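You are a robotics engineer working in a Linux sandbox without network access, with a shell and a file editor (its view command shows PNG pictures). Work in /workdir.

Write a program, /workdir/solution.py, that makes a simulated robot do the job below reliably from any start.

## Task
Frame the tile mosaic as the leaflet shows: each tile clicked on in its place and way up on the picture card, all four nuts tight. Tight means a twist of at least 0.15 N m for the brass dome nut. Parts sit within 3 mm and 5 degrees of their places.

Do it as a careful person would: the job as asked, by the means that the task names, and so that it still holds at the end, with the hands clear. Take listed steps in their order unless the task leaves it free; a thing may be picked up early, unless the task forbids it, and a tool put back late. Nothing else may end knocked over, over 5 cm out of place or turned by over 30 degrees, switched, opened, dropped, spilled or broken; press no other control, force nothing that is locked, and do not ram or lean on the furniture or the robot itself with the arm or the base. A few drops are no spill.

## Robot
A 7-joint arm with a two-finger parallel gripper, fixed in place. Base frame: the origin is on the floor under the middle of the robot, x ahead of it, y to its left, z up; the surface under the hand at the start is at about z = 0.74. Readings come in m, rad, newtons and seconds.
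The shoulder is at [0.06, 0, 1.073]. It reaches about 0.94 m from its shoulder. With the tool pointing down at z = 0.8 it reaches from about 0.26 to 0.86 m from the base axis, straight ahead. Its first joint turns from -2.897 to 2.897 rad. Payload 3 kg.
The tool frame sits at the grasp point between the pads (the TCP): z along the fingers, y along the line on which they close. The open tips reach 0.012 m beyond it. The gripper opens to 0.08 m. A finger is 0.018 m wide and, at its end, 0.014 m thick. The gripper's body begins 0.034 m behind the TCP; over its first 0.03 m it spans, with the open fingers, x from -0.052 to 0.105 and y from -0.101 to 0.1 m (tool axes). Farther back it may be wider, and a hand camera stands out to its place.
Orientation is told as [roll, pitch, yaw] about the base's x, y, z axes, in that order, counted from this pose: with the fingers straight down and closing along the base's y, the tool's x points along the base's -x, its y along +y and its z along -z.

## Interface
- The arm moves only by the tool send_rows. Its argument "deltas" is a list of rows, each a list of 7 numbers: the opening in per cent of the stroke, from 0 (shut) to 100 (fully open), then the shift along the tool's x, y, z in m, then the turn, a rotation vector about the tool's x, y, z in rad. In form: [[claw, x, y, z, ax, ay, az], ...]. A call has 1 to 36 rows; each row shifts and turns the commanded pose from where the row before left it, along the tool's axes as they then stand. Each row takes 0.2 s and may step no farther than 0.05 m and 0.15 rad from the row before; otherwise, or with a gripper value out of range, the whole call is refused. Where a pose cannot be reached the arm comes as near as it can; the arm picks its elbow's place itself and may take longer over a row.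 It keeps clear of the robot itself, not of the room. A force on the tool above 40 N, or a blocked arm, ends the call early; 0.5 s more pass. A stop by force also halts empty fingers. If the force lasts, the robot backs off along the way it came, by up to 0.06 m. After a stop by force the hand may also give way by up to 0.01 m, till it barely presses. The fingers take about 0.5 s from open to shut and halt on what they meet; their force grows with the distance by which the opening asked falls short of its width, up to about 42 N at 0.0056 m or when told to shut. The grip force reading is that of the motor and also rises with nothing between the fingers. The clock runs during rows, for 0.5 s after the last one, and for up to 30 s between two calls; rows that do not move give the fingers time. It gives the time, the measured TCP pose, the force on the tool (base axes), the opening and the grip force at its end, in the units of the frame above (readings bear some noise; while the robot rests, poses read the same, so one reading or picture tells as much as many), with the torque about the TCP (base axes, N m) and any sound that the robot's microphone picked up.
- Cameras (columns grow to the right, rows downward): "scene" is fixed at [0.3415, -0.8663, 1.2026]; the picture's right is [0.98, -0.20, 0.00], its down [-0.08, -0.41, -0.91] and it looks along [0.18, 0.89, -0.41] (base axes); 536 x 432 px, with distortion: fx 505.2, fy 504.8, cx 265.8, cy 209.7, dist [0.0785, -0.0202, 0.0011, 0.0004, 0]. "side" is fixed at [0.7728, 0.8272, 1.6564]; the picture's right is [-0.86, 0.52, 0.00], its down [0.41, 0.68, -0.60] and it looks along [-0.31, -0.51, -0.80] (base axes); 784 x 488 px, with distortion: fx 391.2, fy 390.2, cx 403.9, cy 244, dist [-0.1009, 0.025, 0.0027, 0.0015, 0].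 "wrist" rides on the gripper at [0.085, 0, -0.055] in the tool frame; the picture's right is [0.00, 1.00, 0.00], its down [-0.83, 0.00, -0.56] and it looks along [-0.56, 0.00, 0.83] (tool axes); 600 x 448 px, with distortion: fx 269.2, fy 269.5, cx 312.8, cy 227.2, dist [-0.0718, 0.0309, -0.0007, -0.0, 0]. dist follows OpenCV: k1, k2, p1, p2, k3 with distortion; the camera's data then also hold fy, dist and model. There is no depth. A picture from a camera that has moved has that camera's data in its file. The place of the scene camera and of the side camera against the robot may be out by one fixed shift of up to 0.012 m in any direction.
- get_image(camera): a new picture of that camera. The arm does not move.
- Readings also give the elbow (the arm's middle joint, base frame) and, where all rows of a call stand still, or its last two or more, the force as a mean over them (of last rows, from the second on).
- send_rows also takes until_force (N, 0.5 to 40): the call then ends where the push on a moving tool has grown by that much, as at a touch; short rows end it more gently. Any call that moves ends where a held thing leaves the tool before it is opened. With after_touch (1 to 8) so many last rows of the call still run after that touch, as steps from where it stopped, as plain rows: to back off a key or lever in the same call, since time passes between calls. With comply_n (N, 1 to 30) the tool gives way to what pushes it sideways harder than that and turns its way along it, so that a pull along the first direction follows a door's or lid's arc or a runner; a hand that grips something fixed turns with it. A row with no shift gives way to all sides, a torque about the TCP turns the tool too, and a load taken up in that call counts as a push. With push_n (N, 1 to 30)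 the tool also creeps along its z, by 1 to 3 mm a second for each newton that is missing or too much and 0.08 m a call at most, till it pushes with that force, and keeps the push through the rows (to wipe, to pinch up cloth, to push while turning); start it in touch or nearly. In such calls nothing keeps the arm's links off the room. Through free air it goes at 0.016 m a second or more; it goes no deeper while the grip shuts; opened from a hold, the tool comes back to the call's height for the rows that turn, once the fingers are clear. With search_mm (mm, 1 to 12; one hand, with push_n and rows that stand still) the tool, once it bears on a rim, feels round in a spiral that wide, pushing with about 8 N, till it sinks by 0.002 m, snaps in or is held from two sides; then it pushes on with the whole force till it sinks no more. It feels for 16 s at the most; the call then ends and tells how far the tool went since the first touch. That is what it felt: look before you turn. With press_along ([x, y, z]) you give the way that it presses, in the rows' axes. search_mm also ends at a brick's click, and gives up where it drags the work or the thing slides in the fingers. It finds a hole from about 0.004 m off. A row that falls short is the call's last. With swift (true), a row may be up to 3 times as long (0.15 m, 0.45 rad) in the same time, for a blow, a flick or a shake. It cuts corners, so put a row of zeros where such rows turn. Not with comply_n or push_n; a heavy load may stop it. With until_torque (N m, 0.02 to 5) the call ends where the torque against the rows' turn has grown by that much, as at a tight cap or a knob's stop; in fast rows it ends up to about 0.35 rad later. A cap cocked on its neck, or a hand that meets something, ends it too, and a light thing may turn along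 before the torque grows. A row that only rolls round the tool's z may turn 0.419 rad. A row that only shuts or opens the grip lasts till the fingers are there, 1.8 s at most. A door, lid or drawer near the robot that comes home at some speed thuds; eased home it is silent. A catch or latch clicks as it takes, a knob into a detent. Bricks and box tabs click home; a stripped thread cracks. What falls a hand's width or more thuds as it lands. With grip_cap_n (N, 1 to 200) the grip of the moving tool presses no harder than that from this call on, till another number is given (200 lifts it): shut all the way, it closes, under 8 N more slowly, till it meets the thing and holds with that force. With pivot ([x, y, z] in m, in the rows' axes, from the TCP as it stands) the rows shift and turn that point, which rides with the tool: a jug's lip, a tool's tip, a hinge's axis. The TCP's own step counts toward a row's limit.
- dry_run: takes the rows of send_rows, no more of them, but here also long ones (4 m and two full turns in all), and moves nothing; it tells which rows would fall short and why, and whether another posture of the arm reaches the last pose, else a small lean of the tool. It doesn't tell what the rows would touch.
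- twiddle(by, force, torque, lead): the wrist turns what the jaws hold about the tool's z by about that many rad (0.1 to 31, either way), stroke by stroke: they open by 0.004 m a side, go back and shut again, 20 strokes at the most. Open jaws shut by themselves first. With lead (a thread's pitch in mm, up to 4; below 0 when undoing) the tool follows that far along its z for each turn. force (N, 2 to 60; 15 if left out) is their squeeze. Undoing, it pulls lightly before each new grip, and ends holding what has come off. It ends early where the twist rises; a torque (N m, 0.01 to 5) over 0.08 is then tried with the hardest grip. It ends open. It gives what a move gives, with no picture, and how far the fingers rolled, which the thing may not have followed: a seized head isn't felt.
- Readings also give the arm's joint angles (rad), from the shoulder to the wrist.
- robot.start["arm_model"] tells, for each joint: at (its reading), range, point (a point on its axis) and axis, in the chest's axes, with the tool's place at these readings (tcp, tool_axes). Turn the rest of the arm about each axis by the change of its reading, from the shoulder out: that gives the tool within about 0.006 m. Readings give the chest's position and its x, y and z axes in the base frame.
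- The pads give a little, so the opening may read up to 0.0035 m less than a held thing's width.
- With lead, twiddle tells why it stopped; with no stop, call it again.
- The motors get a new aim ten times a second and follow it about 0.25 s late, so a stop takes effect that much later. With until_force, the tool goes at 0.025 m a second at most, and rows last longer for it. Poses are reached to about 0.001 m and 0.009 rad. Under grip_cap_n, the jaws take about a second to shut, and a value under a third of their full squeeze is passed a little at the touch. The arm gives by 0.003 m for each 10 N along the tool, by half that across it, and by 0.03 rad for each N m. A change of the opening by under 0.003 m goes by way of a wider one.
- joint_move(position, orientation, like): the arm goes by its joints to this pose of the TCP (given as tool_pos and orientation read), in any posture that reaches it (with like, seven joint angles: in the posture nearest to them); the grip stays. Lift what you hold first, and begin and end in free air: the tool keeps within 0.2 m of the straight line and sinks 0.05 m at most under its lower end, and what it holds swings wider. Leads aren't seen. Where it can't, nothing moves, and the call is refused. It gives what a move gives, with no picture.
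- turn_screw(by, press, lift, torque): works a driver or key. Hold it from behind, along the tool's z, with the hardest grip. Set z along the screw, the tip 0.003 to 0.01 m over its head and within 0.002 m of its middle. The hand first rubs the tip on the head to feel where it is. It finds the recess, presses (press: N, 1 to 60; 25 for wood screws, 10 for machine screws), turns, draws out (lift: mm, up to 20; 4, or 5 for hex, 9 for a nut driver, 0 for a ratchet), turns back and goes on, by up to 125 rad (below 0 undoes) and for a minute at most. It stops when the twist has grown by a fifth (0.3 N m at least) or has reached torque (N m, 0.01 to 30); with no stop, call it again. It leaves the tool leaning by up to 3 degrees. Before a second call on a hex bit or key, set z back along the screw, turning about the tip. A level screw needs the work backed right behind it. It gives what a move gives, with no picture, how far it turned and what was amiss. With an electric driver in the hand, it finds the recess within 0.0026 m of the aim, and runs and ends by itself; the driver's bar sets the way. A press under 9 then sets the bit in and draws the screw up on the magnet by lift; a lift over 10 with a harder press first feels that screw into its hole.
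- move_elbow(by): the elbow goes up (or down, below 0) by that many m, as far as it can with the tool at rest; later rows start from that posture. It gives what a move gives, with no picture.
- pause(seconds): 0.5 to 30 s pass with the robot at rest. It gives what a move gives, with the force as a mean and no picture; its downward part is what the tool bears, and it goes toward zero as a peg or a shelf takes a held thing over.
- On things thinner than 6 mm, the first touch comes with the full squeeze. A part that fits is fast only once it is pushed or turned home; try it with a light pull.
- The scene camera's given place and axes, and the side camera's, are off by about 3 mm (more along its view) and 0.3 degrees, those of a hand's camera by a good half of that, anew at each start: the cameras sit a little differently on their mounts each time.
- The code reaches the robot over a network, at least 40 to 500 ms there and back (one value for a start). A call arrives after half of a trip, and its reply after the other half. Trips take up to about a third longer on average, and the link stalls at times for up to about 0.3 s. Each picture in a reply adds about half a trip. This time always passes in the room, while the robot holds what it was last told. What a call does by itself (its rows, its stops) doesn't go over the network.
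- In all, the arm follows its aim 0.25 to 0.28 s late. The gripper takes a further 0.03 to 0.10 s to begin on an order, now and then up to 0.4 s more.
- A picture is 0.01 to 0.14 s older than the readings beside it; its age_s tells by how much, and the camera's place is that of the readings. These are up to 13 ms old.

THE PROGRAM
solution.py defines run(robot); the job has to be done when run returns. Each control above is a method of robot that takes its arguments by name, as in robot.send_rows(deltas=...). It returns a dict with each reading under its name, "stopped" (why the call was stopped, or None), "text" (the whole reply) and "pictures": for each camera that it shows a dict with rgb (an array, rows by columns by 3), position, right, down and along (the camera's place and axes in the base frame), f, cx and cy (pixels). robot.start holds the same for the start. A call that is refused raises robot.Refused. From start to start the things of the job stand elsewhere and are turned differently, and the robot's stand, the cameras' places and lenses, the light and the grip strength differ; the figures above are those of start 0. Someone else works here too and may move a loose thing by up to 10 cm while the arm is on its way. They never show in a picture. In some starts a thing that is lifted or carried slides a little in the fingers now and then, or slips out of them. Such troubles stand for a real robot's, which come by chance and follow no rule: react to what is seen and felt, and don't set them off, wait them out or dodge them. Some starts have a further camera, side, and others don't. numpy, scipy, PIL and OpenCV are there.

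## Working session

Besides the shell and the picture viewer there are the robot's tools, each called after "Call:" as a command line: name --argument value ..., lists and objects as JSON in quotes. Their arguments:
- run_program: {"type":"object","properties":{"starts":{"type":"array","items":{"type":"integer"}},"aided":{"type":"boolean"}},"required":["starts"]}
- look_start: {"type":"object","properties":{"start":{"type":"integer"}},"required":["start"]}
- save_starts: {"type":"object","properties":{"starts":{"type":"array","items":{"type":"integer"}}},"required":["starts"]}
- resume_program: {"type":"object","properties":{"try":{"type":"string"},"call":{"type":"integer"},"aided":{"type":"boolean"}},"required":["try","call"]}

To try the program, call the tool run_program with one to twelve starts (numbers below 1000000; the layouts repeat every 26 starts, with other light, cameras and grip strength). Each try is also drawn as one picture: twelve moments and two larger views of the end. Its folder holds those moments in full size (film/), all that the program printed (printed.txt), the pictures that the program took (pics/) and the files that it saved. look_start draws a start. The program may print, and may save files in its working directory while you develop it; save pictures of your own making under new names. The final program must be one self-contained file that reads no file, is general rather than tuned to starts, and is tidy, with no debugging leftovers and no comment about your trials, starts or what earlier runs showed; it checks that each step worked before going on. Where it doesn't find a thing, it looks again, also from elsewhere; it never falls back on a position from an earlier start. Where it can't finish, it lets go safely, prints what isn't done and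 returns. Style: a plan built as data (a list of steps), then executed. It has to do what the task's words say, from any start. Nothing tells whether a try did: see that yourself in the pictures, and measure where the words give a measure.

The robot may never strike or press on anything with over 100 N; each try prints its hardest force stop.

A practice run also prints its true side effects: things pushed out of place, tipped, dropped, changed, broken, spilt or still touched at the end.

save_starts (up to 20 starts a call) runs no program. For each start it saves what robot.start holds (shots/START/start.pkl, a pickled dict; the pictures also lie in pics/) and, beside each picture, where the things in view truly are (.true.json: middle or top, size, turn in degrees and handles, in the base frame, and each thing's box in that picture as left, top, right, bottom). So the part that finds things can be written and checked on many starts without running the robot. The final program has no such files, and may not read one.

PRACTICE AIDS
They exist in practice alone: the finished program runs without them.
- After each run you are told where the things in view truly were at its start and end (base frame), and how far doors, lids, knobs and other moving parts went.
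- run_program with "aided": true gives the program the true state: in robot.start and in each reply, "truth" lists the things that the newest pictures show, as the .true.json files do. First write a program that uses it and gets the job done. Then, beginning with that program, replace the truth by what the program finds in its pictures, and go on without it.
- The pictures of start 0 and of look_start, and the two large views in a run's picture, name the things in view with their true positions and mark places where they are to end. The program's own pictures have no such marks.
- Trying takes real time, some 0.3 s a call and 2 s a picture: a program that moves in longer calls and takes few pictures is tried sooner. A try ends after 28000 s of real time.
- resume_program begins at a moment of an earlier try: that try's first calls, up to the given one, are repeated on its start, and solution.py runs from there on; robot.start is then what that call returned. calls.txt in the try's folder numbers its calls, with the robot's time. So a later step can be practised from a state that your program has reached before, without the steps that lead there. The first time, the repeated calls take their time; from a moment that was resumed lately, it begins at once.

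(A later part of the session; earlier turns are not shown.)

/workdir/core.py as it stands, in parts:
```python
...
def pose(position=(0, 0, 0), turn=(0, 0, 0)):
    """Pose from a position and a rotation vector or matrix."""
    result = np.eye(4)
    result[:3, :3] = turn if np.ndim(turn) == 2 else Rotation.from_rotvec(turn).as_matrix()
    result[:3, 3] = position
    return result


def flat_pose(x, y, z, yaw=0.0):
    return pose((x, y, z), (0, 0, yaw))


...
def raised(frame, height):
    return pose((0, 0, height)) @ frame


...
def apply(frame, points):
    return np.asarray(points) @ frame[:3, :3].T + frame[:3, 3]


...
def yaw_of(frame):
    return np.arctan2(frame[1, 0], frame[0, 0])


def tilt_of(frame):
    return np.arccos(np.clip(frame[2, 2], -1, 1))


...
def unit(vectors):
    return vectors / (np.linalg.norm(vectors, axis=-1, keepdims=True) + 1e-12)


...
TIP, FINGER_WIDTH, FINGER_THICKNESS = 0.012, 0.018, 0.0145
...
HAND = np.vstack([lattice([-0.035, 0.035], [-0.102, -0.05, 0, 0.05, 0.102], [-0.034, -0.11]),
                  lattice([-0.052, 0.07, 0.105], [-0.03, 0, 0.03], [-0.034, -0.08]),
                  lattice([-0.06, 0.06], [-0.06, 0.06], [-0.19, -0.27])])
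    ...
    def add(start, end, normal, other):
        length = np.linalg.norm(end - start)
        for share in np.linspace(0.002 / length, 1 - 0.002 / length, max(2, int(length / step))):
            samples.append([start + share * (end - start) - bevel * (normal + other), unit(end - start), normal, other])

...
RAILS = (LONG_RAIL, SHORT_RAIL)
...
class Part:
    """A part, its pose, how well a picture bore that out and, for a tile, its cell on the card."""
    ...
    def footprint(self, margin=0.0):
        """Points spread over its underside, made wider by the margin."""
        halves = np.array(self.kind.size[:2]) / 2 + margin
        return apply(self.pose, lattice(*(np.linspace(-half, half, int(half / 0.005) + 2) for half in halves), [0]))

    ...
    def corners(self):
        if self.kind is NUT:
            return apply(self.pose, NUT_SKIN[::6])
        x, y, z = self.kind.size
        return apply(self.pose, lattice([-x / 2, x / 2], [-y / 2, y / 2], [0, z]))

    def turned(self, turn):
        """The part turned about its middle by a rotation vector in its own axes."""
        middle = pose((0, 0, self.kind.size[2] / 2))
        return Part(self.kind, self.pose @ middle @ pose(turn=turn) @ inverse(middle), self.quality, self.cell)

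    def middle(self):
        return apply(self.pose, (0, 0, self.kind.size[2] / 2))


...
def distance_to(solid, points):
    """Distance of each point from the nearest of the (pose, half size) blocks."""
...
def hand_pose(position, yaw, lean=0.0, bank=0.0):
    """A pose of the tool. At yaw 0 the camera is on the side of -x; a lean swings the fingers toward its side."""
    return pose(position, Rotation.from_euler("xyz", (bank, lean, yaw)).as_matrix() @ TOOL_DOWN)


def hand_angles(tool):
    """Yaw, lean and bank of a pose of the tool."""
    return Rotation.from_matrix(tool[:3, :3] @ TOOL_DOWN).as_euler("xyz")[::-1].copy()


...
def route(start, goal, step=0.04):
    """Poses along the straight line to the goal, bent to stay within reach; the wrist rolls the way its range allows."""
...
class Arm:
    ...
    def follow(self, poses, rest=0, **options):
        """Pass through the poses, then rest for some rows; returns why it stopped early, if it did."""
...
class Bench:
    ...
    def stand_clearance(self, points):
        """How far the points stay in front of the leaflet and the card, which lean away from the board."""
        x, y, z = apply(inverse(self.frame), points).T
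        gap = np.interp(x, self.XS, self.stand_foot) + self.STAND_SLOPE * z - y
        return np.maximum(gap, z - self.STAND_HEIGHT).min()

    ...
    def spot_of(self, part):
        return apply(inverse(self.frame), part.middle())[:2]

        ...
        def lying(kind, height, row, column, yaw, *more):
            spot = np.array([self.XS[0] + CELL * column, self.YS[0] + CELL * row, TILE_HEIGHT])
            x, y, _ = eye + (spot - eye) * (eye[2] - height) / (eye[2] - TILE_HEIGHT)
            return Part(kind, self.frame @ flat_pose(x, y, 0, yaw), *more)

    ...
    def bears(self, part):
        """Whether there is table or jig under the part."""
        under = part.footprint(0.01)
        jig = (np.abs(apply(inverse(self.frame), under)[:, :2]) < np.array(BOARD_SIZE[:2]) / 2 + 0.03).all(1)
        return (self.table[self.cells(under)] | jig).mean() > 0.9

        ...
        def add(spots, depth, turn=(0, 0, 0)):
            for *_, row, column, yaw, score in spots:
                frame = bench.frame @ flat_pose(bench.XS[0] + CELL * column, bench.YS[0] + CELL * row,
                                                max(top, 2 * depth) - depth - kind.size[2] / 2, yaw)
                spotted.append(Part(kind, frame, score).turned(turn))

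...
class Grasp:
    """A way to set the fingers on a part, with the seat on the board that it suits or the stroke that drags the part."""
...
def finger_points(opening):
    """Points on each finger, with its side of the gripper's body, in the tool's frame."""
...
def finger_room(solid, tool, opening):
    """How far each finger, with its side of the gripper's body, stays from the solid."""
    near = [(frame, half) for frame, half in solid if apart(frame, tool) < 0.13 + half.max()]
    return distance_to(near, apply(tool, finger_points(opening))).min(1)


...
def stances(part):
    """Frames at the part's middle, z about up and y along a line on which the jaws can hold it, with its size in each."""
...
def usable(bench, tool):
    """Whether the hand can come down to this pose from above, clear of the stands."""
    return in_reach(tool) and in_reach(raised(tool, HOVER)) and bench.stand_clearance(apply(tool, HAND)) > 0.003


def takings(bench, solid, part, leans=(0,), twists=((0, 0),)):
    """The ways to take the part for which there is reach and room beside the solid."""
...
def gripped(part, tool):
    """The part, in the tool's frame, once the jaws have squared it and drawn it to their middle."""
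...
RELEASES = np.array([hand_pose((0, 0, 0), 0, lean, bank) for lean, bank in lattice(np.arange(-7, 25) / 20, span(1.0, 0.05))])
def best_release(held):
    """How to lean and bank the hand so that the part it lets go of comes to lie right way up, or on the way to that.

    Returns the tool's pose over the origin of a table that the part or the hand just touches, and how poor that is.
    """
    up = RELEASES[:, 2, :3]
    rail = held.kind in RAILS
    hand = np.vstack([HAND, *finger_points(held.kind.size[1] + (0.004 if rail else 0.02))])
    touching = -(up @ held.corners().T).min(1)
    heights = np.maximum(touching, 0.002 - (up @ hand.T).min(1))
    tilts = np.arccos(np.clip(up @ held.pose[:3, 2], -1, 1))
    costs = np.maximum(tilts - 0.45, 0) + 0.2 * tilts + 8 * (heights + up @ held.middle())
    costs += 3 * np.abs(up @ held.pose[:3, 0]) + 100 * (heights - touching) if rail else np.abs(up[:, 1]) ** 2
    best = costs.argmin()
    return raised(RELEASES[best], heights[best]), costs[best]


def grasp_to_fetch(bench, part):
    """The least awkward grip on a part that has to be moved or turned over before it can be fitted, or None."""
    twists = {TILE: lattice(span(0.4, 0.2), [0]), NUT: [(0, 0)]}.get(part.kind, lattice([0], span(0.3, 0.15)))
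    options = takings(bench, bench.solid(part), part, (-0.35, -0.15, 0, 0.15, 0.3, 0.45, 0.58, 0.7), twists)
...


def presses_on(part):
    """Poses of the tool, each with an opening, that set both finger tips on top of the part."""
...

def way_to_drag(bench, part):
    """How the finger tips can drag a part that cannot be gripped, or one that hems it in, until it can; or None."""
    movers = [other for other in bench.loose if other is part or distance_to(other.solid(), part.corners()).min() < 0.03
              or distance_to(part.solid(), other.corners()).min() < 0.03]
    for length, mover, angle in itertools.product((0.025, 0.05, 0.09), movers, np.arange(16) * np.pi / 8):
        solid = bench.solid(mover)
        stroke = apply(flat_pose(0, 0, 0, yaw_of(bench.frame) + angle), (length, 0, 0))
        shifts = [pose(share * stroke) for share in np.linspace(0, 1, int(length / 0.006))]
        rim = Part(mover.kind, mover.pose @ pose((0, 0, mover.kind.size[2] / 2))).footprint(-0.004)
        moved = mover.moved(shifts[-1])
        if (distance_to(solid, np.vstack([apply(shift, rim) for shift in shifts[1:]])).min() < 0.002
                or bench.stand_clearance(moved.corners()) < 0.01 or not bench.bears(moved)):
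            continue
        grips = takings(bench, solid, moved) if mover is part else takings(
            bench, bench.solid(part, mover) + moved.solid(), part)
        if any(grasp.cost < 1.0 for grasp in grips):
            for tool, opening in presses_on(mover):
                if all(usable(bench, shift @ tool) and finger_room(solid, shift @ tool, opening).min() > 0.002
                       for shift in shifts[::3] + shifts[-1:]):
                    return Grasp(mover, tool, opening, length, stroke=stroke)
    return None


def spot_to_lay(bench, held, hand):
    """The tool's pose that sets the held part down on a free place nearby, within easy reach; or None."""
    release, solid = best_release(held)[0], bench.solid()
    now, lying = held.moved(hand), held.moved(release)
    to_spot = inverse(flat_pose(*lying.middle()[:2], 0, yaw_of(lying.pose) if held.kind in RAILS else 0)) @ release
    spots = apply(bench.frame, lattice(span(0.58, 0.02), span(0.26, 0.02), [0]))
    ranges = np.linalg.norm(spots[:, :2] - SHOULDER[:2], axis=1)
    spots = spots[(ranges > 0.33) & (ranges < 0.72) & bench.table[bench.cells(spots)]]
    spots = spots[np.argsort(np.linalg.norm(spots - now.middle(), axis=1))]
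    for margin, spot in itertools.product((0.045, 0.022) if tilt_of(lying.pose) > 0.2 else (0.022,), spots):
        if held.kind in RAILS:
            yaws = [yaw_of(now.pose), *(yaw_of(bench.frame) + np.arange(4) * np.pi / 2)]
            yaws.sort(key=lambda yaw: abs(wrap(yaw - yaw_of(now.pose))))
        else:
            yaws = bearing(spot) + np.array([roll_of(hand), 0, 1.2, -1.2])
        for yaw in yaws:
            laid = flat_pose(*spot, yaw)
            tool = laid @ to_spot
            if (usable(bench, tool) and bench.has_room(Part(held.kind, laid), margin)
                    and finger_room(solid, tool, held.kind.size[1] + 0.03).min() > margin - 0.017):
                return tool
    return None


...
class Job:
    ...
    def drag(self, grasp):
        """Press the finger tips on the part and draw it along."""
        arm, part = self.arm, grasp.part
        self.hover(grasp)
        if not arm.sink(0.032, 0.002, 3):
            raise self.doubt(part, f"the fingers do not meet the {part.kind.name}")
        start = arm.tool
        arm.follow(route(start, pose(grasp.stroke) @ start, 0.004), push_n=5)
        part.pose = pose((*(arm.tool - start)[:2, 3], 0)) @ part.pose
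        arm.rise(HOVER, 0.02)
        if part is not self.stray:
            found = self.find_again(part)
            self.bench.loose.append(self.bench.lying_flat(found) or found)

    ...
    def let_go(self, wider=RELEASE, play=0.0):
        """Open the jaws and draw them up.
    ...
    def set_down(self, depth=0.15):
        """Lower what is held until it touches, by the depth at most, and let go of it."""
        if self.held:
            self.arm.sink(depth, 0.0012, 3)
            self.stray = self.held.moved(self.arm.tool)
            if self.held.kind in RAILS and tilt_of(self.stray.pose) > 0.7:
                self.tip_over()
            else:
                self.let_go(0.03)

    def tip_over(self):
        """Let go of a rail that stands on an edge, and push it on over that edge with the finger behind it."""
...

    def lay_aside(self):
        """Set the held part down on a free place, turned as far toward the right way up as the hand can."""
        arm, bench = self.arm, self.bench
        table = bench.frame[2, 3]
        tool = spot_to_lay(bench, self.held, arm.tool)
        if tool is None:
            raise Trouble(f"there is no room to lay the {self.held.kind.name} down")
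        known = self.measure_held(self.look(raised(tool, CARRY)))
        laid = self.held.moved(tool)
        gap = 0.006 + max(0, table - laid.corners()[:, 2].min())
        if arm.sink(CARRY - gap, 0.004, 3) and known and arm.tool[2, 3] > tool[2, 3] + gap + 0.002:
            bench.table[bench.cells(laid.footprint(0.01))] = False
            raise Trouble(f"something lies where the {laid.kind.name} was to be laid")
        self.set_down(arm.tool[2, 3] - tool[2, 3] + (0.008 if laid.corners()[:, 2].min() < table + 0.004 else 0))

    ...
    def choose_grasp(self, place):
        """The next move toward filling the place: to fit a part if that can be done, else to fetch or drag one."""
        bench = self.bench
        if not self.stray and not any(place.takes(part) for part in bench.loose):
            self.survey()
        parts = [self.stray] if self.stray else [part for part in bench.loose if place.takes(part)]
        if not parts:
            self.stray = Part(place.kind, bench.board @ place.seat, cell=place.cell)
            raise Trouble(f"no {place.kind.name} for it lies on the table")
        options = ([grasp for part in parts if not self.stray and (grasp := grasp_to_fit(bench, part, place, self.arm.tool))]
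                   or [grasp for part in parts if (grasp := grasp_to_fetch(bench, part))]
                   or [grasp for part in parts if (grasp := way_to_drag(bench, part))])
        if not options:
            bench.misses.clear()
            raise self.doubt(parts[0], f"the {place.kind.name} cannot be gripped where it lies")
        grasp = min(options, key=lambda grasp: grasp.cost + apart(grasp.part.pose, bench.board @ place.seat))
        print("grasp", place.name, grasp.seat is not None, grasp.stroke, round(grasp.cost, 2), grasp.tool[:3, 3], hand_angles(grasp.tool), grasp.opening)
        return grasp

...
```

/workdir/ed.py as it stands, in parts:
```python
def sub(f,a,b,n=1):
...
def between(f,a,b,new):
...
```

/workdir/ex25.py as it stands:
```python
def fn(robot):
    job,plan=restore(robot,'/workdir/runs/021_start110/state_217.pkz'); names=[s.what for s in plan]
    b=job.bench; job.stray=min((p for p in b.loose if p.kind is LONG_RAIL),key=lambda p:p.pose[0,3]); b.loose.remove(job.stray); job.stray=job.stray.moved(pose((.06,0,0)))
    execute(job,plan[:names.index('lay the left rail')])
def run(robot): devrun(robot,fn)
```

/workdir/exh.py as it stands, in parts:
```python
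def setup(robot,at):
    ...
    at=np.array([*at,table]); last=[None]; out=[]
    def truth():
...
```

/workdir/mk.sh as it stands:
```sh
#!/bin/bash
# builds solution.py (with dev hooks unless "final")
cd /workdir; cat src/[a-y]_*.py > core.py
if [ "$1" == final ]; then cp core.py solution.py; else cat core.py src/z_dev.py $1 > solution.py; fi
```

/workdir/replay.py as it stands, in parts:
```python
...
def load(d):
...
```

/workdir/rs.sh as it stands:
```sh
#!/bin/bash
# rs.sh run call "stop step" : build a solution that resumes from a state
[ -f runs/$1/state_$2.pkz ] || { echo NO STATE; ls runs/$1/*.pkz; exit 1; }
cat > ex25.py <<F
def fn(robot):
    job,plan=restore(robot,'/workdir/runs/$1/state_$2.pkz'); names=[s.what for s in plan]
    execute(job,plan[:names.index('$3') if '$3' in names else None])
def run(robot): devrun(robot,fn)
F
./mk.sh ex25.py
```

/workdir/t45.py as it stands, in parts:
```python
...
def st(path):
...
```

```bash
cd /workdir && cat ed.py && cat src/e_bench.py src/e_stray.py
```

```text
def sub(f,a,b,n=1):
    p='/workdir/src/'+f+'.py'; s=open(p).read(); assert s.count(a)==n,(f,s.count(a),a[:60]); open(p,'w').write(s.replace(a,b))
def between(f,a,b,new):
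    p='/workdir/src/'+f+'.py'; s=open(p).read(); assert s.count(a)==1,(f,s.count(a),a); i=s.index(a); j=s.index(b,i+1) if b else len(s); open(p,'w').write(s[:i]+new+s[j:])
# ---------------------------------------------------------------- the work place

class Bench:
    """What is known of the table: the board, the parts on and beside it, the bare places and the stands behind."""
    XS, YS = span(0.72, CELL), span(0.4, CELL)
    STAND_SLOPE, STAND_HEIGHT = 0.44, 0.29

    def __init__(self, board):
        self.frame = flat_pose(*board[:3, 3], yaw_of(board))    # stays as it is; its y points away from the robot
        self.board = board
        self.fitted = {}                                        # place -> part, in the board's frame
        self.loose = []
        self.misses = []                                        # poses of the tool at which a part could not be taken
        self.matcher = None
        self.bare = np.zeros((len(self.YS), len(self.XS)), bool)
        self.table = self.bare.copy()
        self.stand_foot = np.full(len(self.XS), 0.125)

    def board_solid(self):
        """The board with all that is on it, in its own frame."""
        blocks = [((0, 0, BOARD_SIZE[2] / 2), BOARD_SIZE)]
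        blocks += [((x, y, top / 2), (side, side, top)) for x, y in STUDS
                   for side, top in ((STUD_SIDE, STUD_TOP), (PLINTH_SIDE, SEAT_HEIGHT))]
        blocks += [((x, y, BOLT_TOP / 2), (0.006, 0.006, BOLT_TOP)) for x, y in BOLTS]
        return ([(pose(centre), np.array(size) / 2) for centre, size in blocks]
                + [block for part in self.fitted.values() for block in part.solid()])

    def solid(self, *left_out):
        """All that a finger might meet, but for the table, the stands and the loose parts that are left out."""
        return ([(self.frame @ pose(centre), np.array(size) / 2) for centre, size in CLEATS]
                + [(self.board @ frame, half) for frame, half in self.board_solid()]
                + [block for part in self.loose if part not in left_out for block in part.solid()])

    def parts(self):
        return [part.moved(self.board) for part in self.fitted.values()] + self.loose

    def board_edges(self):
        tiles = {place.cell: part for place, part in self.fitted.items() if place.kind is TILE}
        return np.vstack([BOARD_EDGES] + [moved_edges(tiles[cell].pose, TILE.edges) if cell in tiles
                                          else moved_edges(pose((x, y, SEAT_HEIGHT)), STUD_EDGES)
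                                          for cell, (x, y) in enumerate(STUDS)])

    def measure_board(self, views, spread=(0.002, 0.002, 0, 0, 0, 0.01), reaches=(0.003, 0.0015, 0.001), held=None):
        """Fit the board anew, for it has play in its jig; returns the share of its edges that the views confirm."""
        solid = self.board_solid() + (held.moved(inverse(self.board)).solid() if held else [])
        change, support = fit_edges(views, self.board_edges(), lambda x, view: inverse(view.camera) @ self.board @ nudge(x),
                                    spread, reaches, solid)
        if support > 0.4:
            self.board = self.board @ nudge(change)
        return support

    def stand_clearance(self, points):
        """How far the points stay in front of the leaflet and the card, which lean away from the board."""
        x, y, z = apply(inverse(self.frame), points).T
        gap = np.interp(x, self.XS, self.stand_foot) + self.STAND_SLOPE * z - y
        return np.maximum(gap, z - self.STAND_HEIGHT).min()

    def resample(self, view, height):
        """The view laid on a level raster: colours, tints against the table's, and what is in sight."""
        rgb, seen = view.colours(plane(self.frame, self.XS, self.YS, height), CELL)
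        x, y = np.meshgrid(np.abs(self.XS), self.YS)
        table = seen & (x < 0.55) & (y > -0.24) & (y < 0.125) & ((x > 0.215) | (y < -0.115))
        tints = tint(rgb)
        return rgb, tints - np.median(tints[table] if table.any() else tints[seen], axis=0), seen

    def spot_of(self, part):
        return apply(inverse(self.frame), part.middle())[:2]

    def cells(self, points):
        """Rows and columns of points in the raster."""
        x, y, _ = apply(inverse(self.frame), points).T
        return tuple(np.clip(np.round((values - axis[0]) / CELL).astype(int), 0, len(axis) - 1)
                     for values, axis in ((y, self.YS), (x, self.XS)))

    def relief(self):
        """Raster of the heights of the board and of the parts that are known."""
        heights = np.zeros(self.table.shape, np.float32)
        blocks = [apply(frame, lattice(*zip(-half, half))) for frame, half in self.solid()]
        for corners in sorted(blocks, key=lambda corners: corners[:, 2].max()):
            rim = cv2.convexHull(np.int32(self.cells(corners)[::-1]).T.copy())
            cv2.fillConvexPoly(heights, rim, corners[:, 2].max() - self.frame[2, 3])
        return heights

    def map_table(self, views):
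        """Note where the table shows bare, and where the stands rise from it."""
        for view in views:
            _, tints, seen = self.resample(view, 0)
            self.bare |= seen & (np.abs(box_mean(tints, 3) - (0, 0.05, -0.1)) < (0.07, 0.1, 0.5)).all(-1)
        _, labels, sizes, _ = cv2.connectedComponentsWithStats(cv2.morphologyEx(np.uint8(self.bare), cv2.MORPH_OPEN, disc(2)))
        table = (labels > 0) & (sizes[labels, cv2.CC_STAT_AREA] * CELL ** 2 > 0.015)
        stands = cv2.morphologyEx(np.uint8(~table & (self.YS > 0.12)[:, None]), cv2.MORPH_OPEN, np.ones((39, 21), np.uint8))
        on_table = table[(self.YS > -0.2) & (self.YS < 0.12)].mean(0) > 0.1
        foot = np.where(stands.any(0) & (on_table | (np.abs(self.XS) < 0.4)), self.YS[stands.argmax(0)], self.YS[-1])
        self.stand_foot = cv2.erode(foot[None], np.ones((1, 15), np.uint8))[0]
        self.table |= table

    def spot_parts(self, view):
        """Rough poses of the parts that the view shows, as if they lay on the table."""
        rgb, tints, seen = self.resample(view, TILE_HEIGHT)
        seen = seen & (self.YS[:, None] < self.stand_foot)
        eye = apply(inverse(self.frame), view.camera[:3, 3])

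        def lying(kind, height, row, column, yaw, *more):
            spot = np.array([self.XS[0] + CELL * column, self.YS[0] + CELL * row, TILE_HEIGHT])
            x, y, _ = eye + (spot - eye) * (eye[2] - height) / (eye[2] - TILE_HEIGHT)
            return Part(kind, self.frame @ flat_pose(x, y, 0, yaw), *more)

        return ([lying(TILE, TILE_HEIGHT, *tile) for tile in self.matcher.spot(rgb, cv2.erode(np.uint8(seen), disc(11)) > 0)]
                + [lying(kind, 0.012, *rail) for kind, *rail in spot_rails(brownness(tints), seen)]
                + [lying(NUT, 0.008, *nut) for nut in spot_nuts(brassiness(tints), cv2.erode(np.uint8(seen), disc(6)))])

    def lacking(self, kind):
        """How many parts of this kind are neither on the board nor known to lie about."""
        return kind.count - sum(part.kind is kind for part in [*self.fitted.values(), *self.loose])

    def take_stock(self, views):
        """Add to the loose parts those that the views show, where their edges bear them out and nothing else is."""
        spotted = [(part, view) for view in views for part in self.spot_parts(view)]
        for part, view in sorted(spotted, key=lambda pair: (KINDS.index(pair[0].kind), -pair[0].quality)):
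            known = [other.cell for other in [*self.fitted.values(), *self.loose] if other.kind is TILE]
            core = part.moved(pose((0, 0, 0.006))).footprint(-0.008)
            if not self.lacking(part.kind) or part.cell in known or distance_to(self.solid(), core).min() < 0.001:
                continue
            found = measure([view], part, reaches=(0.006, 0.004, 0.002, 0.001))
            if found.quality > max(0.3, {TILE: 2.2 - 2 * part.quality, NUT: 0.5}.get(part.kind, 1.1 - part.quality)):
                self.loose.append(found)
                under = np.zeros(self.table.shape, np.uint8)
                under[self.cells(found.footprint())] = 1
                self.table |= cv2.dilate(under, disc(9)) > 0

    def lying_flat(self, part):
        """The part set level on the table if that is how it lies, else None."""
        if tilt_of(part.pose) > (0.35 if part.kind is NUT else 0.1) or part.pose[2, 3] > self.frame[2, 3] + 0.004:
            return None
        return Part(part.kind, flat_pose(*part.middle()[:2], self.frame[2, 3], yaw_of(part.pose)), part.quality, part.cell)

    def seat_under(self, part, place):
        """The part's pose on the board if it sits in the place, be it a nut that is not screwed down; else None."""
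        on_board = inverse(self.board) @ part.pose
        if part.kind is NUT:
            height = on_board[2, 3] - place.seat[2, 3]
            on_bolt = apart(on_board, place.seat) < 0.003 and tilt_of(on_board) < 0.25 and height < THREAD_LENGTH + 0.002
            return raised(place.seat, np.clip(height, 0, THREAD_LENGTH)) if on_bolt else None
        misses = [(seat, inverse(seat) @ on_board) for seat in place.seats()]
        return next((seat for seat, miss in misses
                     if np.linalg.norm(miss[:3, 3]) < 0.003 and np.linalg.norm(turn_of(miss)) < 0.08), None)

    def bears(self, part):
        """Whether there is table or jig under the part."""
        under = part.footprint(0.01)
        jig = (np.abs(apply(inverse(self.frame), under)[:, :2]) < np.array(BOARD_SIZE[:2]) / 2 + 0.03).all(1)
        return (self.table[self.cells(under)] | jig).mean() > 0.9

    def has_room(self, part, margin):
        """Whether the part could lie there, on the table and clear of everything else by the margin."""
        around = part.moved(pose((0, 0, 0.006))).footprint(margin)
        return (self.table[self.cells(around)].mean() > 0.97 and self.stand_clearance(around) > 0.02
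                and distance_to(self.solid(), around).min() > 0.005)


# ---------------------------------------------------------------- finding a part that has fallen

def spot_strays(bench, views, kind, point):
    """Rough poses, the likeliest first, of parts of this kind near the point, at any height and any way up."""
    near = np.linalg.norm(plane(bench.frame, bench.XS, bench.YS, 0)[..., :2] - point[:2], axis=-1) < 0.14 + kind.size[0] / 2
    near &= bench.YS[:, None] < bench.stand_foot + 0.01
    relief, spotted = bench.relief(), []
    for top in np.arange(0.011, 0.056, 0.012 if kind in RAILS else 0.005):
        rgbs, tints, sights = map(np.array, zip(*(bench.resample(view, top) for view in views)))
        free = (sights.sum(0) >= min(2, len(views))) & (relief < top - 0.005) & near

        def agreed(layers):
            return (layers * sights).sum(0) / np.maximum(sights.sum(0), 1)

        def add(spots, depth, turn=(0, 0, 0)):
            for *_, row, column, yaw, score in spots:
                frame = bench.frame @ flat_pose(bench.XS[0] + CELL * column, bench.YS[0] + CELL * row,
                                                max(top, 2 * depth) - depth - kind.size[2] / 2, yaw)
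                spotted.append(Part(kind, frame, score).turned(turn))

        if kind is NUT:
            add(spot_nuts(agreed(brassiness(tints)) ** 2, free, 0.25, 0.7), 0.004)
        elif kind is TILE:
            field = agreed(np.array([edge_field(rgb) for rgb in rgbs]))
            add(spot_outlines(field, free, TILE_SIDE, TILE_SIDE), TILE_HEIGHT / 2)
            if top > TILE_SIDE - 0.003:
                add(spot_outlines(field, free, TILE_SIDE, TILE_HEIGHT), TILE_SIDE / 2, (np.pi / 2, 0, 0))
        else:
            add(spot_rails(agreed(brownness(tints)), free, [kind]), RAIL_HEIGHT / 2)
    return sorted(spotted, key=lambda part: -part.quality)


def ways_up(part):
    """The ways in which a part that was spotted from above may lie."""
    eighths = np.arange(8) * np.pi / 4
    if part.kind is NUT:
        return [part] + [part.turned(np.pi / 2 * np.array([np.cos(a), np.sin(a), 0])) for a in eighths]
    if part.kind is TILE:
        return [part] + [part.turned(0.25 * np.array([np.cos(a), np.sin(a), 0])) for a in eighths[::2]]
    return [part.turned((a, 0, 0)) for a in eighths]


def shows_thread(views, nut):
    """Whether the middle of the nut's top is much darker than its rim."""
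    points = apply(nut.pose, [(radius * np.cos(a), radius * np.sin(a), NUT.size[2])
                              for radius, a in zip([0] + [0.0066] * 12, np.arange(13) * np.pi / 6)])
    light = np.array([view.colours(points, 0.001)[0].sum(1) for view in views if view.sees(points[:1])])
    return len(light) > 0 and np.median(light[:, 0] / np.median(light[:, 1:], axis=1)) < 0.7


def identified(matcher, views, tile):
    """The tile with the cell and the axes that its pattern shows. If it shows none, it lies face down and has no cell."""
    best, likeness = None, np.zeros((len(matcher.YAWS), len(STUDS)))
    for side, view in itertools.product((tile, tile.turned((np.pi, 0, 0))), views):
        if view.sees(side.middle()) and unit(view.camera[:3, 3] - side.middle()) @ side.pose[:3, 2] > 0.25:
            seen = matcher.face(view, side)
            if seen.max() > likeness.max():
                best, likeness = side, seen
    yaw, cell = np.unravel_index(likeness.argmax(), likeness.shape)
    print('   face', cell, round(likeness.max(), 2))
    if likeness.max() < 0.62:
        return tile.turned((np.pi, 0, 0))
    quarters = np.round(matcher.YAWS[yaw] / (np.pi / 2))
    return Part(TILE, best.turned((0, 0, quarters * np.pi / 2)).pose, tile.quality, cell)


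def locate_stray(bench, views, stray):
    """The part that fell, measured where it now lies; None if the views do not show it."""
    kind, others, found = stray.kind, bench.parts(), []

    def merit(part):
        return part.quality - apart(part.pose, stray.pose) + (0.06 if kind is NUT and tilt_of(part.pose) < 0.5 else 0)

    def fitted(guess):
        close = [other for other in others if distance_to(other.solid(), guess.footprint()).min() < 0.04]
        return max((measure(views, way, LOOSE, close, (0.006, 0.004, 0.003, 0.002, 0.001)) for way in ways_up(guess)), key=merit)

    for guess in spot_strays(bench, views, kind, stray.middle())[:4 if kind in RAILS else 20]:
        if not any(np.linalg.norm(guess.middle() - part.middle()) < 0.012 and part.quality > 0.75 for part in found):
            found.append(fitted(guess))
    found.sort(key=merit, reverse=True)
    for part in sorted(found + [fitted(part) for part in found[:2]], key=merit, reverse=True):
        if (part.quality < 0.55 or bench.stand_clearance(part.middle()) < 0.002
                or distance_to([block for other in others for block in other.solid()], part.core()).min() < 0.0005):
            continue
        print('  ', np.round(apply(inverse(bench.frame), part.middle()) * 1e3), round(tilt_of(part.pose), 2), round(part.quality, 2))
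        if kind is NUT and tilt_of(part.pose) < 0.8 and shows_thread(views, part):
            part = part.turned((np.pi, 0, 0))
        elif kind is TILE:
            part = identified(bench.matcher, views, part)
            if part.cell is None and part.quality > 0.72:
                part.cell = stray.cell
        if part.cell == stray.cell:
            gap = part.corners()[:, 2].min() - bench.frame[2, 3]
            return part.moved(pose((0, 0, -gap))) if gap < 0.004 else part
        if part.cell is not None:
            others.append(part)
    return None
```

```bash
cd /workdir && cp -r src src_ctx6
cat > e1.py <<'E'
from ed import *
between('f_grasp','    up = RELEASES[:, 2, :3]','    best = costs.argmin()','''    up = RELEASES[:, 2, :3]
    hand = np.vstack([HAND, *finger_points(held.kind.size[1] + 0.02)])
    heights = np.maximum(-(up @ held.corners().T).min(1), 0.002 - (up @ hand.T).min(1))
    tilts = np.arccos(np.clip(up @ held.pose[:3, 2], -1, 1))
    costs = 0.2 * tilts + 8 * (heights + up @ held.middle())
    if held.kind in RAILS:
        costs += 3 * (np.abs(up @ held.pose[:3, 0]) + np.abs(up[:, 1]))
    else:
        costs += np.maximum(tilts - 0.45, 0) + up[:, 1] ** 2
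''')
sub('f_grasp','''    """How to lean and bank the hand so that the part it lets go of comes to lie right way up, or on the way to that.
''','''    """How to lean and bank the hand so that a rail comes to lie level, any other part right way up or on the way to that.
''')
between('f_grasp','def way_to_drag','def spot_to_lay','''def can_slide(bench, solid, part, stroke):
    """Whether the part can slide along the stroke, on the table and clear of the solid and the stands."""
    rim = Part(part.kind, flat_pose(*part.middle(), yaw_of(part.pose)) if part.kind in RAILS
               else part.pose @ pose((0, 0, part.kind.size[2] / 2))).footprint(-0.004)
    swept = np.vstack([rim + share * stroke for share in np.linspace(0, 1, int(np.linalg.norm(stroke) / 0.006))[1:]])
    moved = part.moved(pose(stroke))
    return distance_to(solid, swept).min() > 0.002 and bench.stand_clearance(moved.corners()) > 0.01 and bench.bears(moved)


def can_follow(bench, solid, tool, opening, stroke):
    """Whether the hand has reach and room all along the stroke."""
    tools = [pose(share * stroke) @ tool for share in np.linspace(0, 1, int(np.linalg.norm(stroke) / 0.018) + 2)]
    return all(usable(bench, tool) and finger_room(solid, tool, opening).min() > 0.002 for tool in tools)


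def way_to_roll(bench, rail):
    """How the finger tips can roll a rail on the table a quarter turn toward the right way up, or None.

    They press on its upper edge and draw that forward, for they hold on it better than it does on the table.
    """
    solid = bench.solid(rail)
    for (frame, size), offset in itertools.product(stances(rail), (0, 0.02, -0.02, 0.04, -0.04)):
        ahead = unit(frame[:3, 1] * (1, 1, 0))
        on_table = frame[2, 2] > 0.985 and frame[2, 3] < bench.frame[2, 3] + size[2] / 2 + 0.004
        edge = flat_pose(*apply(frame, (offset, size[1] / 2, size[2] / 2)), yaw_of(frame))
        tool = edge @ hand_pose((0, 0, 0), 0, 0, -0.3) @ pose((0, 0.006, -TIP))
        if (on_table and tilt_of(rail.pose) > 1 and ahead @ rail.pose[:3, 2] < 0.5 and can_slide(bench, solid, rail, 0.025 * ahead)
                and all(can_follow(bench, solid, raised(tool, -drop), 0, 0.021 * ahead) for drop in (0, 0.015))):
            return Grasp(rail, tool, 0.0, 0.0, stroke=0.021 * ahead)
    return None


def way_to_drag(bench, part):
    """How the finger tips can drag a part that cannot be gripped, or one that hems it in, until it can; or None."""
    movers = [other for other in bench.loose if other is part or distance_to(other.solid(), part.corners()).min() < 0.03
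              or distance_to(part.solid(), other.corners()).min() < 0.03]

    def grip_cost(mover, stroke):
        moved = mover.moved(pose(stroke))
        grips = (takings(bench, bench.solid(part), moved) if mover is part
                 else takings(bench, bench.solid(part, mover) + moved.solid(), part))
        return min((grasp.cost for grasp in grips), default=2.0)

    for length in (0.025, 0.05, 0.09):
        options = []
        for mover, angle in itertools.product(movers, np.arange(16) * np.pi / 8):
            solid = bench.solid(mover)
            stroke = apply(flat_pose(0, 0, 0, yaw_of(bench.frame) + angle), (length, 0, 0))
            if can_slide(bench, solid, mover, stroke) and (cost := grip_cost(mover, stroke)) < 1.0:
                press = next((press for press in presses_on(mover) if can_follow(bench, solid, *press, stroke)), None)
                if press:
                    options.append(Grasp(mover, *press, cost + grip_cost(mover, 0.7 * stroke), stroke=stroke))
        if options:
            return min(options, key=lambda grasp: grasp.cost)
    return None


''')
sub('f_grasp','''    for margin, spot in itertools.product((0.045, 0.022) if tilt_of(lying.pose) > 0.2 else (0.022,), spots):
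''','''    awry = tilt_of(lying.pose) > 0.2
    for margin, spot in itertools.product((0.045, 0.022) if awry else (0.022,), spots):
''')
sub('f_grasp','''.min() > margin - 0.017):
''','''.min() > margin - 0.017
                    and not (awry and held.kind in RAILS and not way_to_roll(bench, held.moved(tool)))):
''')
between('g_job','''            if self.held.kind in RAILS and tilt_of(self.stray.pose) > 0.7:''','    def lay_aside','''            self.let_go(0.03)

''')
sub('g_job','''        arm.follow(route(start, pose(grasp.stroke) @ start, 0.004), push_n=5)''','''        arm.follow([pose(share * grasp.stroke) @ start for share in np.linspace(0, 1, 23)[1:]], push_n=6)''')
sub('g_job','''                   or [grasp for part in parts if (grasp := grasp_to_fetch(bench, part))]
''','''                   or [grasp for part in parts if part.kind in RAILS and (grasp := way_to_roll(bench, part))]
                   or [grasp for part in parts if (grasp := grasp_to_fetch(bench, part))]
''')
sub('g_job','to fit a part if that can be done, else to fetch or drag one."""','to fit a part if that can be done, else to roll, fetch or drag one."""')
E
python3 e1.py && ./mk.sh && cat t35.py t45.py drops.py | head -80; ls runs/024_start110/*.pkz runs/021_start117/*.pkz runs/021_start110/*.pkz | tr '\n' ' '
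```

```text
from drops import *
import time,sys,io,contextlib,os,multiprocessing as mp
cv2.setNumThreads(1)
D=list(drops())
def loc(i):
    name,b,place,views,at,t=D[i]
    with contextlib.redirect_stdout(io.StringIO()): return locate_stray(b,views,Part(place.kind,pose(at),cell=place.cell)).pose
if not os.path.exists('strays.pkl'): pickle.dump(mp.Pool(2).map(loc,range(len(D))),open('strays.pkl','wb'))
P=pickle.load(open('strays.pkl','rb'))
for i,(name,b,place,views,at,t) in enumerate(D):
    if len(sys.argv)>1 and str(i) not in sys.argv: continue
    p=Part(place.kind,P[i],cell=place.cell); t0=time.time(); flat=b.lying_flat(p); p=flat or p; b.loose.append(p)
    g=grasp_to_fetch(b,p); r=None if g else way_to_drag(b,p); b.loose.remove(p)
    if not g: print(i,place.kind.name,'flat' if flat else '','NO GRASP',r and (r.part is p,r.stroke,hand_angles(r.tool),r.opening),time.time()-t0); continue
    h=gripped(p,g.tool); t1=time.time(); tool=spot_to_lay(b,h,g.tool)
    print(i,place.kind.name,'flat' if flat else '',round(tilt_of(p.pose),2),'grip',np.round(hand_angles(g.tool)[1:],2),round(g.cost,2),round(g.opening*1e3),
      'NO SPOT' if tool is None else ('rel',np.round(hand_angles(tool)[1:],2),'tilt',round(tilt_of(tool@h.pose),2),'gap',round((h.moved(tool).corners()[:,2].min()-b.frame[2,3])*1e3),'d',round(apart(tool,g.tool),2)),round(t1-t0,1),round(time.time()-t1,1))
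from drops import *
import sys
def st(path):
    eye,b,places=state(path); s=pickle.load(gzip.open(path)); kinds={k.name:k for k in KINDS}
    return eye,b,places,s
if __name__=='__main__':
    eye,b,places,s=st('runs/021_start117/state_420.pkz')
    k,p,c=s['stray']; print(k,p,len(b.loose))
    part=Part(SHORT_RAIL,p); b.loose.append(part)
    print([(f[:3,2],sz) for f,sz in stances(part)])
    G=list(grips_on(part,b.frame[2,3],(0,.3),[(0,0)])); print(len(G),sum(usable(b,t) for t,_,_ in G))
    print([finger_room(b.solid(part),t,w+.018) for t,w,_ in G[:3]])
    print([(q.kind.name,np.round(apply(inverse(b.frame),q.middle()),3)) for q in b.loose])
    for t,w,c in G[:1]+G[20:21]: print(t[:3,3],hand_angles(t),reach_left(t),reach_left(raised(t,HOVER)),b.stand_clearance(apply(t,HAND)),roll_of(t))
    print(np.round(b.stand_foot[360::12],3))
    for n in (18,20,14,16,22):
        try: print(n,np.round(st(f'runs/021_start117/state_{n}.pkz')[1].stand_foot[360::12],3))
        except Exception: pass
    cv2.imwrite('v/a.png',np.uint8(np.dstack([b.bare,b.table,b.YS[:,None]>b.stand_foot])*200)[::-1])
from core import *
from replay import load
import glob,gzip,pickle
def state(path):
    s=pickle.load(gzip.open(path)); eye=Eye(); vars(eye).update(s['eye'])
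    kinds={k.name:k for k in KINDS}; places={st.place.name:st.place for st in build_plan() if st.place}
    b=Bench(s['bench']['frame']); vars(b).update(s['bench']); b.matcher=TileMatcher(s['matcher'])
    b.loose=[Part(kinds[k],p,1,c) for k,p,c in s['loose']]
    b.fitted={places[n]:Part(kinds[k],p,1,c) for n,(k,p,c) in s['fitted'].items()}
    return eye,b,places
NAMES=['red','orange','yellow','green','teal','purple','pink','white','blue','black']
def drops(pattern='runs/016_start*'):
    for d in sorted(glob.glob(pattern)):
        L=None
        for l in open(d+'/log.txt'):
            if l.startswith('DROP'):
                L=L or load(d); f=l.split(); n0,n1=int(f[1]),int(f[2]); eye,b,places=state(f'{d}/state_{n0}.pkz'); place=places[' '.join(f[3:-3])]
                views=[eye.view(L[n][2]['pictures']['wrist'],L[n-1][2]) for n in range(n0,n1+1) if 'wrist' in L[n][2]['pictures']]
                at=apply(b.frame,(float(f[-2]),float(f[-1]),0))
                key=NAMES[place.cell] if place.kind is TILE else place.kind.name.split()[0]
                T=[t for t in L[n1][2]['truth'] if key in t['name']]
                t=min(T,key=lambda t:np.linalg.norm(t['centre']-at),default=None)
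                yield f'{d[-7:]}:{n0}',b,place,views,at,t
if __name__=='__main__':
    ims=[]
    for name,b,place,views,at,t in drops():
        print(len(ims),name,place.kind.name,place.cell,len(views),None if t is None else (np.round(apply(inverse(b.frame),t['centre'])*1e3).tolist(),t['tilt'],'moved',round(np.hypot(*(t['centre']-at)[:2])*1e3)))
        c=np.array(t['centre']) if t else at+(0,0,.02); v=views[1]; x,y=v.project(c); h=130 if place.kind in RAILS else 60
        im=cv2.resize(cv2.getRectSubPix(np.uint8(v.rgb),(2*h,2*h),(float(x),float(y))),(170,170),interpolation=cv2.INTER_CUBIC)
        cv2.putText(im,str(len(ims)),(3,14),0,.5,(255,255,0)); ims.append(im)
    while len(ims)%7: ims.append(ims[0]*0)
    cv2.imwrite('v/a.png',np.vstack([np.hstack(ims[i:i+7]) for i in range(0,len(ims),7)])[...,::-1])
runs/021_start110/state_106.pkz runs/021_start110/state_120.pkz runs/021_start110/state_136.pkz runs/021_start110/state_14.pkz runs/021_start110/state_151.pkz runs/021_start110/state_172.pkz runs/021_start110/state_20.pkz runs/021_start110/state_212.pkz runs/021_start110/state_217.pkz runs/021_start110/state_259.pkz runs/021_start110/state_274.pkz runs/021_start110/state_289.pkz runs/021_start110/state_306.pkz runs/021_start110/state_321.pkz runs/021_start110/state_36.pkz runs/021_start110/state_61.pkz runs/021_start110/state_76.pkz runs/021_start110/state_90.pkz runs/021_start117/state_111.pkz runs/021_start117/state_126.pkz runs/021_start117/state_14.pkz runs/021_start117/state_180.pkz runs/021_start117/state_194.pkz runs/021_start117/state_20.pkz runs/021_start117/state_208.pkz runs/021_start117/state_230.pkz runs/021_start117/state_288.pkz runs/021_start117/state_293.pkz runs/021_start117/state_311.pkz runs/021_start117/state_329.pkz runs/021_start117/state_349.pkz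 runs/021_start117/state_35.pkz runs/021_start117/state_420.pkz runs/021_start117/state_429.pkz runs/021_start117/state_438.pkz runs/021_start117/state_447.pkz runs/021_start117/state_456.pkz runs/021_start117/state_70.pkz runs/021_start117/state_84.pkz runs/021_start117/state_89.pkz runs/024_start110/state_0.pkz runs/024_start110/state_1017.pkz runs/024_start110/state_1217.pkz runs/024_start110/state_1294.pkz runs/024_start110/state_202.pkz runs/024_start110/state_404.pkz runs/024_start110/state_608.pkz runs/024_start110/state_813.pkz 
```

```bash
cd /workdir && cat > t46.py <<'E'
from t45 import *
import time
seen=set()
for f in sorted(glob.glob('runs/0[12]*/state_*.pkz')):
    try: s=pickle.load(gzip.open(f))
    except Exception: continue
    lay=int(f.split('start')[1].split('/')[0])%26
    if s['what'] not in('lay the top rail','lay the left rail') or (lay,s['what']) in seen: continue
    try: eye,b,places,s=st(f)
    except Exception as e: continue
    seen.add((lay,s['what'])); kind=places[s['what'][4:]].kind
    rails=[p for p in b.loose if p.kind is kind]
    if not rails: continue
    r=rails[0]; b.loose.remove(r); res=[]
    for turn in (np.pi/2,np.pi):
        p=r.turned((turn,0,0)); t0=time.time()
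        tool=hand_pose(p.middle()+(0,0,.012),yaw_of(p.pose)); h=gripped(p,tool); t=spot_to_lay(b,h,tool)
        res.append((bool(way_to_roll(b,p)),None if t is None else (np.round(b.spot_of(h.moved(t)),2).tolist(),np.round(hand_angles(t)[1:],2).tolist()),round(time.time()-t0,1)))
    print(lay,s['what'],res)
E
python3 t46.py; python3 t35.py 2>&1 | cut -c1-150
```

```text
3 lay the top rail [(False, ([0.1, -0.16], [0.0, 0.0]), 2.6), (False, ([0.1, -0.16], [0.0, 0.0]), 3.5)]
3 lay the left rail [(True, ([-0.3, -0.0], [0.0, 0.0]), 0.0), (True, ([-0.3, -0.0], [0.0, 0.0]), 0.0)]
5 lay the top rail [(False, ([-0.54, -0.04], [0.0, 0.0]), 2.5), (False, ([-0.54, -0.04], [0.0, 0.0]), 2.5)]
5 lay the left rail [(True, ([-0.32, 0.04], [0.0, 0.0]), 0.2), (True, ([-0.32, 0.04], [0.0, 0.0]), 0.2)]
7 lay the top rail [(False, ([0.48, -0.04], [0.0, 0.0]), 2.6), (False, ([0.48, -0.04], [0.0, 0.0]), 2.6)]
7 lay the left rail [(True, ([-0.36, 0.08], [0.0, 0.0]), 0.0), (True, ([-0.36, 0.08], [0.0, 0.0]), 0.0)]
20 lay the top rail [(False, ([0.46, -0.04], [0.0, 0.0]), 2.1), (False, ([0.46, -0.04], [0.0, 0.0]), 2.4)]
20 lay the left rail [(True, ([0.28, -0.02], [0.0, 0.0]), 0.0), (True, ([0.28, -0.02], [0.0, 0.0]), 0.0)]
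23 lay the top rail [(False, ([0.1, -0.16], [0.0, 0.0]), 1.5), (True, ([0.1, -0.16], [0.0, 0.0]), 2.0)]
23 lay the left rail [(False, ([0.28, 0.02], [0.0, 0.0]), 0.1), (False, ([0.28, 0.02], [0.0, 0.0]), 0.1)]
10 lay the left rail [(False, ([0.26, -0.18], [0.0, 0.0]), 0.5), (False, ([0.26, -0.18], [0.0, 0.0]), 0.5)]
4 lay the left rail [(False, ([0.36, 0.06], [0.0, 0.0]), 0.1), (True, ([0.36, 0.06], [0.0, 0.0]), 0.1)]
1 lay the top rail [(False, ([0.34, -0.04], [0.0, 0.0]), 0.8), (False, ([0.34, -0.04], [0.0, 0.0]), 0.8)]
1 lay the left rail [(False, ([0.32, -0.0], [0.0, 0.0]), 0.8), (False, ([0.32, -0.0], [0.0, 0.0]), 0.8)]
6 lay the top rail [(False, ([0.22, -0.14], [0.0, 0.0]), 2.7), (False, ([0.22, -0.14], [0.0, 0.0]), 2.5)]
8 lay the top rail [(False, ([0.4, -0.04], [0.0, 0.0]), 1.7), (False, ([0.4, -0.04], [0.0, 0.0]), 1.7)]
8 lay the left rail [(True, ([0.36, 0.08], [0.0, 0.0]), 0.1), (True, ([0.36, 0.08], [0.0, 0.0]), 0.1)]
10 lay the top rail [(False, ([0.34, -0.18], [0.0, 0.0]), 1.5), (False, ([0.34, -0.18], [0.0, 0.0]), 1.4)]
13 lay the top rail [(False, ([0.34, -0.14], [0.0, 0.0]), 4.1), (False, ([0.34, -0.14], [0.0, 0.0]), 4.2)]
13 lay the left rail [(True, ([-0.32, 0.0], [0.0, 0.0]), 0.1), (True, ([-0.32, 0.0], [0.0, 0.0]), 0.1)]
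16 lay the top rail [(False, ([0.12, -0.16], [0.0, 0.0]), 4.3), (False, ([0.14, -0.16], [0.0, 0.0]), 4.9)]
16 lay the left rail [(False, ([0.28, 0.08], [0.0, 0.0]), 0.1), (True, ([0.28, 0.08], [0.0, 0.0]), 0.1)]
0 long rail  3.07 grip [ 0.   -0.07] 0.18 40 ('rel', array([0., 0.]), 'tilt', np.float64(3.14), 'gap', 0, 'd', np.float64(0.32)) 3.3 1.6
1 short rail flat 0.0 grip [0. 0.] 0.41 40 ('rel', array([0., 0.]), 'tilt', np.float64(0.0), 'gap', 0, 'd', np.float64(0.02)) 1.9 0.0
2 nut flat 0.0 grip [0. 0.] 0.0 40 ('rel', array([0., 0.]), 'tilt', np.float64(0.0), 'gap', 0, 'd', np.float64(0.02)) 0.8 0.0
3 nut flat NO GRASP (True, array([2.49999732e-02, 3.66106475e-05, 0.00000000e+00]), array([ 2.04304066, -0.25      ,  0.        ]), np.float64(0.0)) 1
4 tile  0.04 grip [0.   0.01] 0.25 68 ('rel', array([-0.05, -0.  ]), 'tilt', np.float64(0.02), 'gap', 0, 'd', np.float64(0.26)) 4.7 0.7
5 tile  0.15 grip [ 0.   -0.11] 0.72 58 ('rel', array([0.1, 0. ]), 'tilt', np.float64(0.0), 'gap', 0, 'd', np.float64(0.2)) 3.4 1.0
6 tile  0.17 grip [0.   0.09] 0.17 68 ('rel', array([-0.15,  0.  ]), 'tilt', np.float64(0.01), 'gap', 0, 'd', np.float64(0.13)) 3.2 0.4
7 tile  0.39 grip [0.   0.11] 0.11 68 ('rel', array([-0.35,  0.  ]), 'tilt', np.float64(0.03), 'gap', 0, 'd', np.float64(0.1)) 2.1 0.2
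8 tile  0.16 grip [ 0.   -0.01] 1.69 68 ('rel', array([-0.15,  0.  ]), 'tilt', np.float64(0.01), 'gap', 0, 'd', np.float64(0.19)) 4.2 0.5
9 tile  0.17 grip [ 0.   -0.05] 0.27 68 ('rel', array([0.15, 0.  ]), 'tilt', np.float64(0.01), 'gap', 0, 'd', np.float64(0.1)) 3.3 0.2
10 tile  0.29 grip [ 0.   -0.02] 0.12 68 ('rel', array([0.3, 0. ]), 'tilt', np.float64(0.01), 'gap', 0, 'd', np.float64(0.2)) 3.3 0.3
11 tile  0.31 grip [0.   0.02] 0.18 68 ('rel', array([0.3, 0. ]), 'tilt', np.float64(0.01), 'gap', 0, 'd', np.float64(0.24)) 4.1 0.8
12 tile  1.57 grip [-0.35 -0.01] 0.71 68 ('rel', array([0.95, 0.  ]), 'tilt', np.float64(0.27), 'gap', 1, 'd', np.float64(0.24)) 1.0 1.2
13 tile  0.0 grip [0. 0.] 0.0 68 ('rel', array([0., 0.]), 'tilt', np.float64(0.0), 'gap', 0, 'd', np.float64(0.08)) 3.9 0.2
14 long rail  NO GRASP (False, array([-2.49999998e-02,  3.40501361e-06,  0.00000000e+00]), array([ 4.28147416e-02,  2.50000000e-01, -3.46944695e-18]),
15 short rail  1.55 grip [0.   0.02] 0.43 38 ('rel', array([0., 0.]), 'tilt', np.float64(1.57), 'gap', 0, 'd', np.float64(0.05)) 1.9 0.2
16 nut  1.63 grip [-0.15 -0.16] 0.57 40 ('rel', array([1.05, 0.  ]), 'tilt', np.float64(0.43), 'gap', 13, 'd', np.float64(0.04)) 0.2 0.0
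17 nut flat 0.0 grip [0. 0.] 0.25 40 ('rel', array([0., 0.]), 'tilt', np.float64(0.0), 'gap', 0, 'd', np.float64(0.03)) 0.6 0.0
18 nut  3.11 grip [-0.35  0.03] 0.73 40 ('rel', array([1.2, 0. ]), 'tilt', np.float64(1.57), 'gap', 23, 'd', np.float64(0.02)) 0.7 0.0
19 nut  0.1 grip [ 0.   -0.03] 0.45 40 ('rel', array([0.1, 0. ]), 'tilt', np.float64(0.01), 'gap', 0, 'd', np.float64(0.1)) 1.2 0.1
20 nut  0.03 grip [ 0.   -0.03] 0.41 40 ('rel', array([0., 0.]), 'tilt', np.float64(0.01), 'gap', 0, 'd', np.float64(0.1)) 1.3 0.1
21 tile  0.2 grip [ 0.15 -0.13] 1.45 68 ('rel', array([0., 0.]), 'tilt', np.float64(0.0), 'gap', 0, 'd', np.float64(0.23)) 3.8 0.7
22 tile  0.28 grip [ 0.   -0.01] 0.01 68 ('rel', array([0.3, 0. ]), 'tilt', np.float64(0.02), 'gap', 0, 'd', np.float64(0.04)) 1.7 0.0
23 tile flat 0.0 grip [0. 0.] 0.0 68 ('rel', array([0., 0.]), 'tilt', np.float64(0.0), 'gap', 0, 'd', np.float64(0.15)) 2.9 1.0
24 tile  0.22 grip [ 0.   -0.12] 0.49 68 ('rel', array([0.2, 0. ]), 'tilt', np.float64(0.01), 'gap', 0, 'd', np.float64(0.25)) 3.6 0.9
```

```bash
cd /workdir && ./rs.sh 024_start110 202 "lay the left rail"
```

```text
(no output)
```

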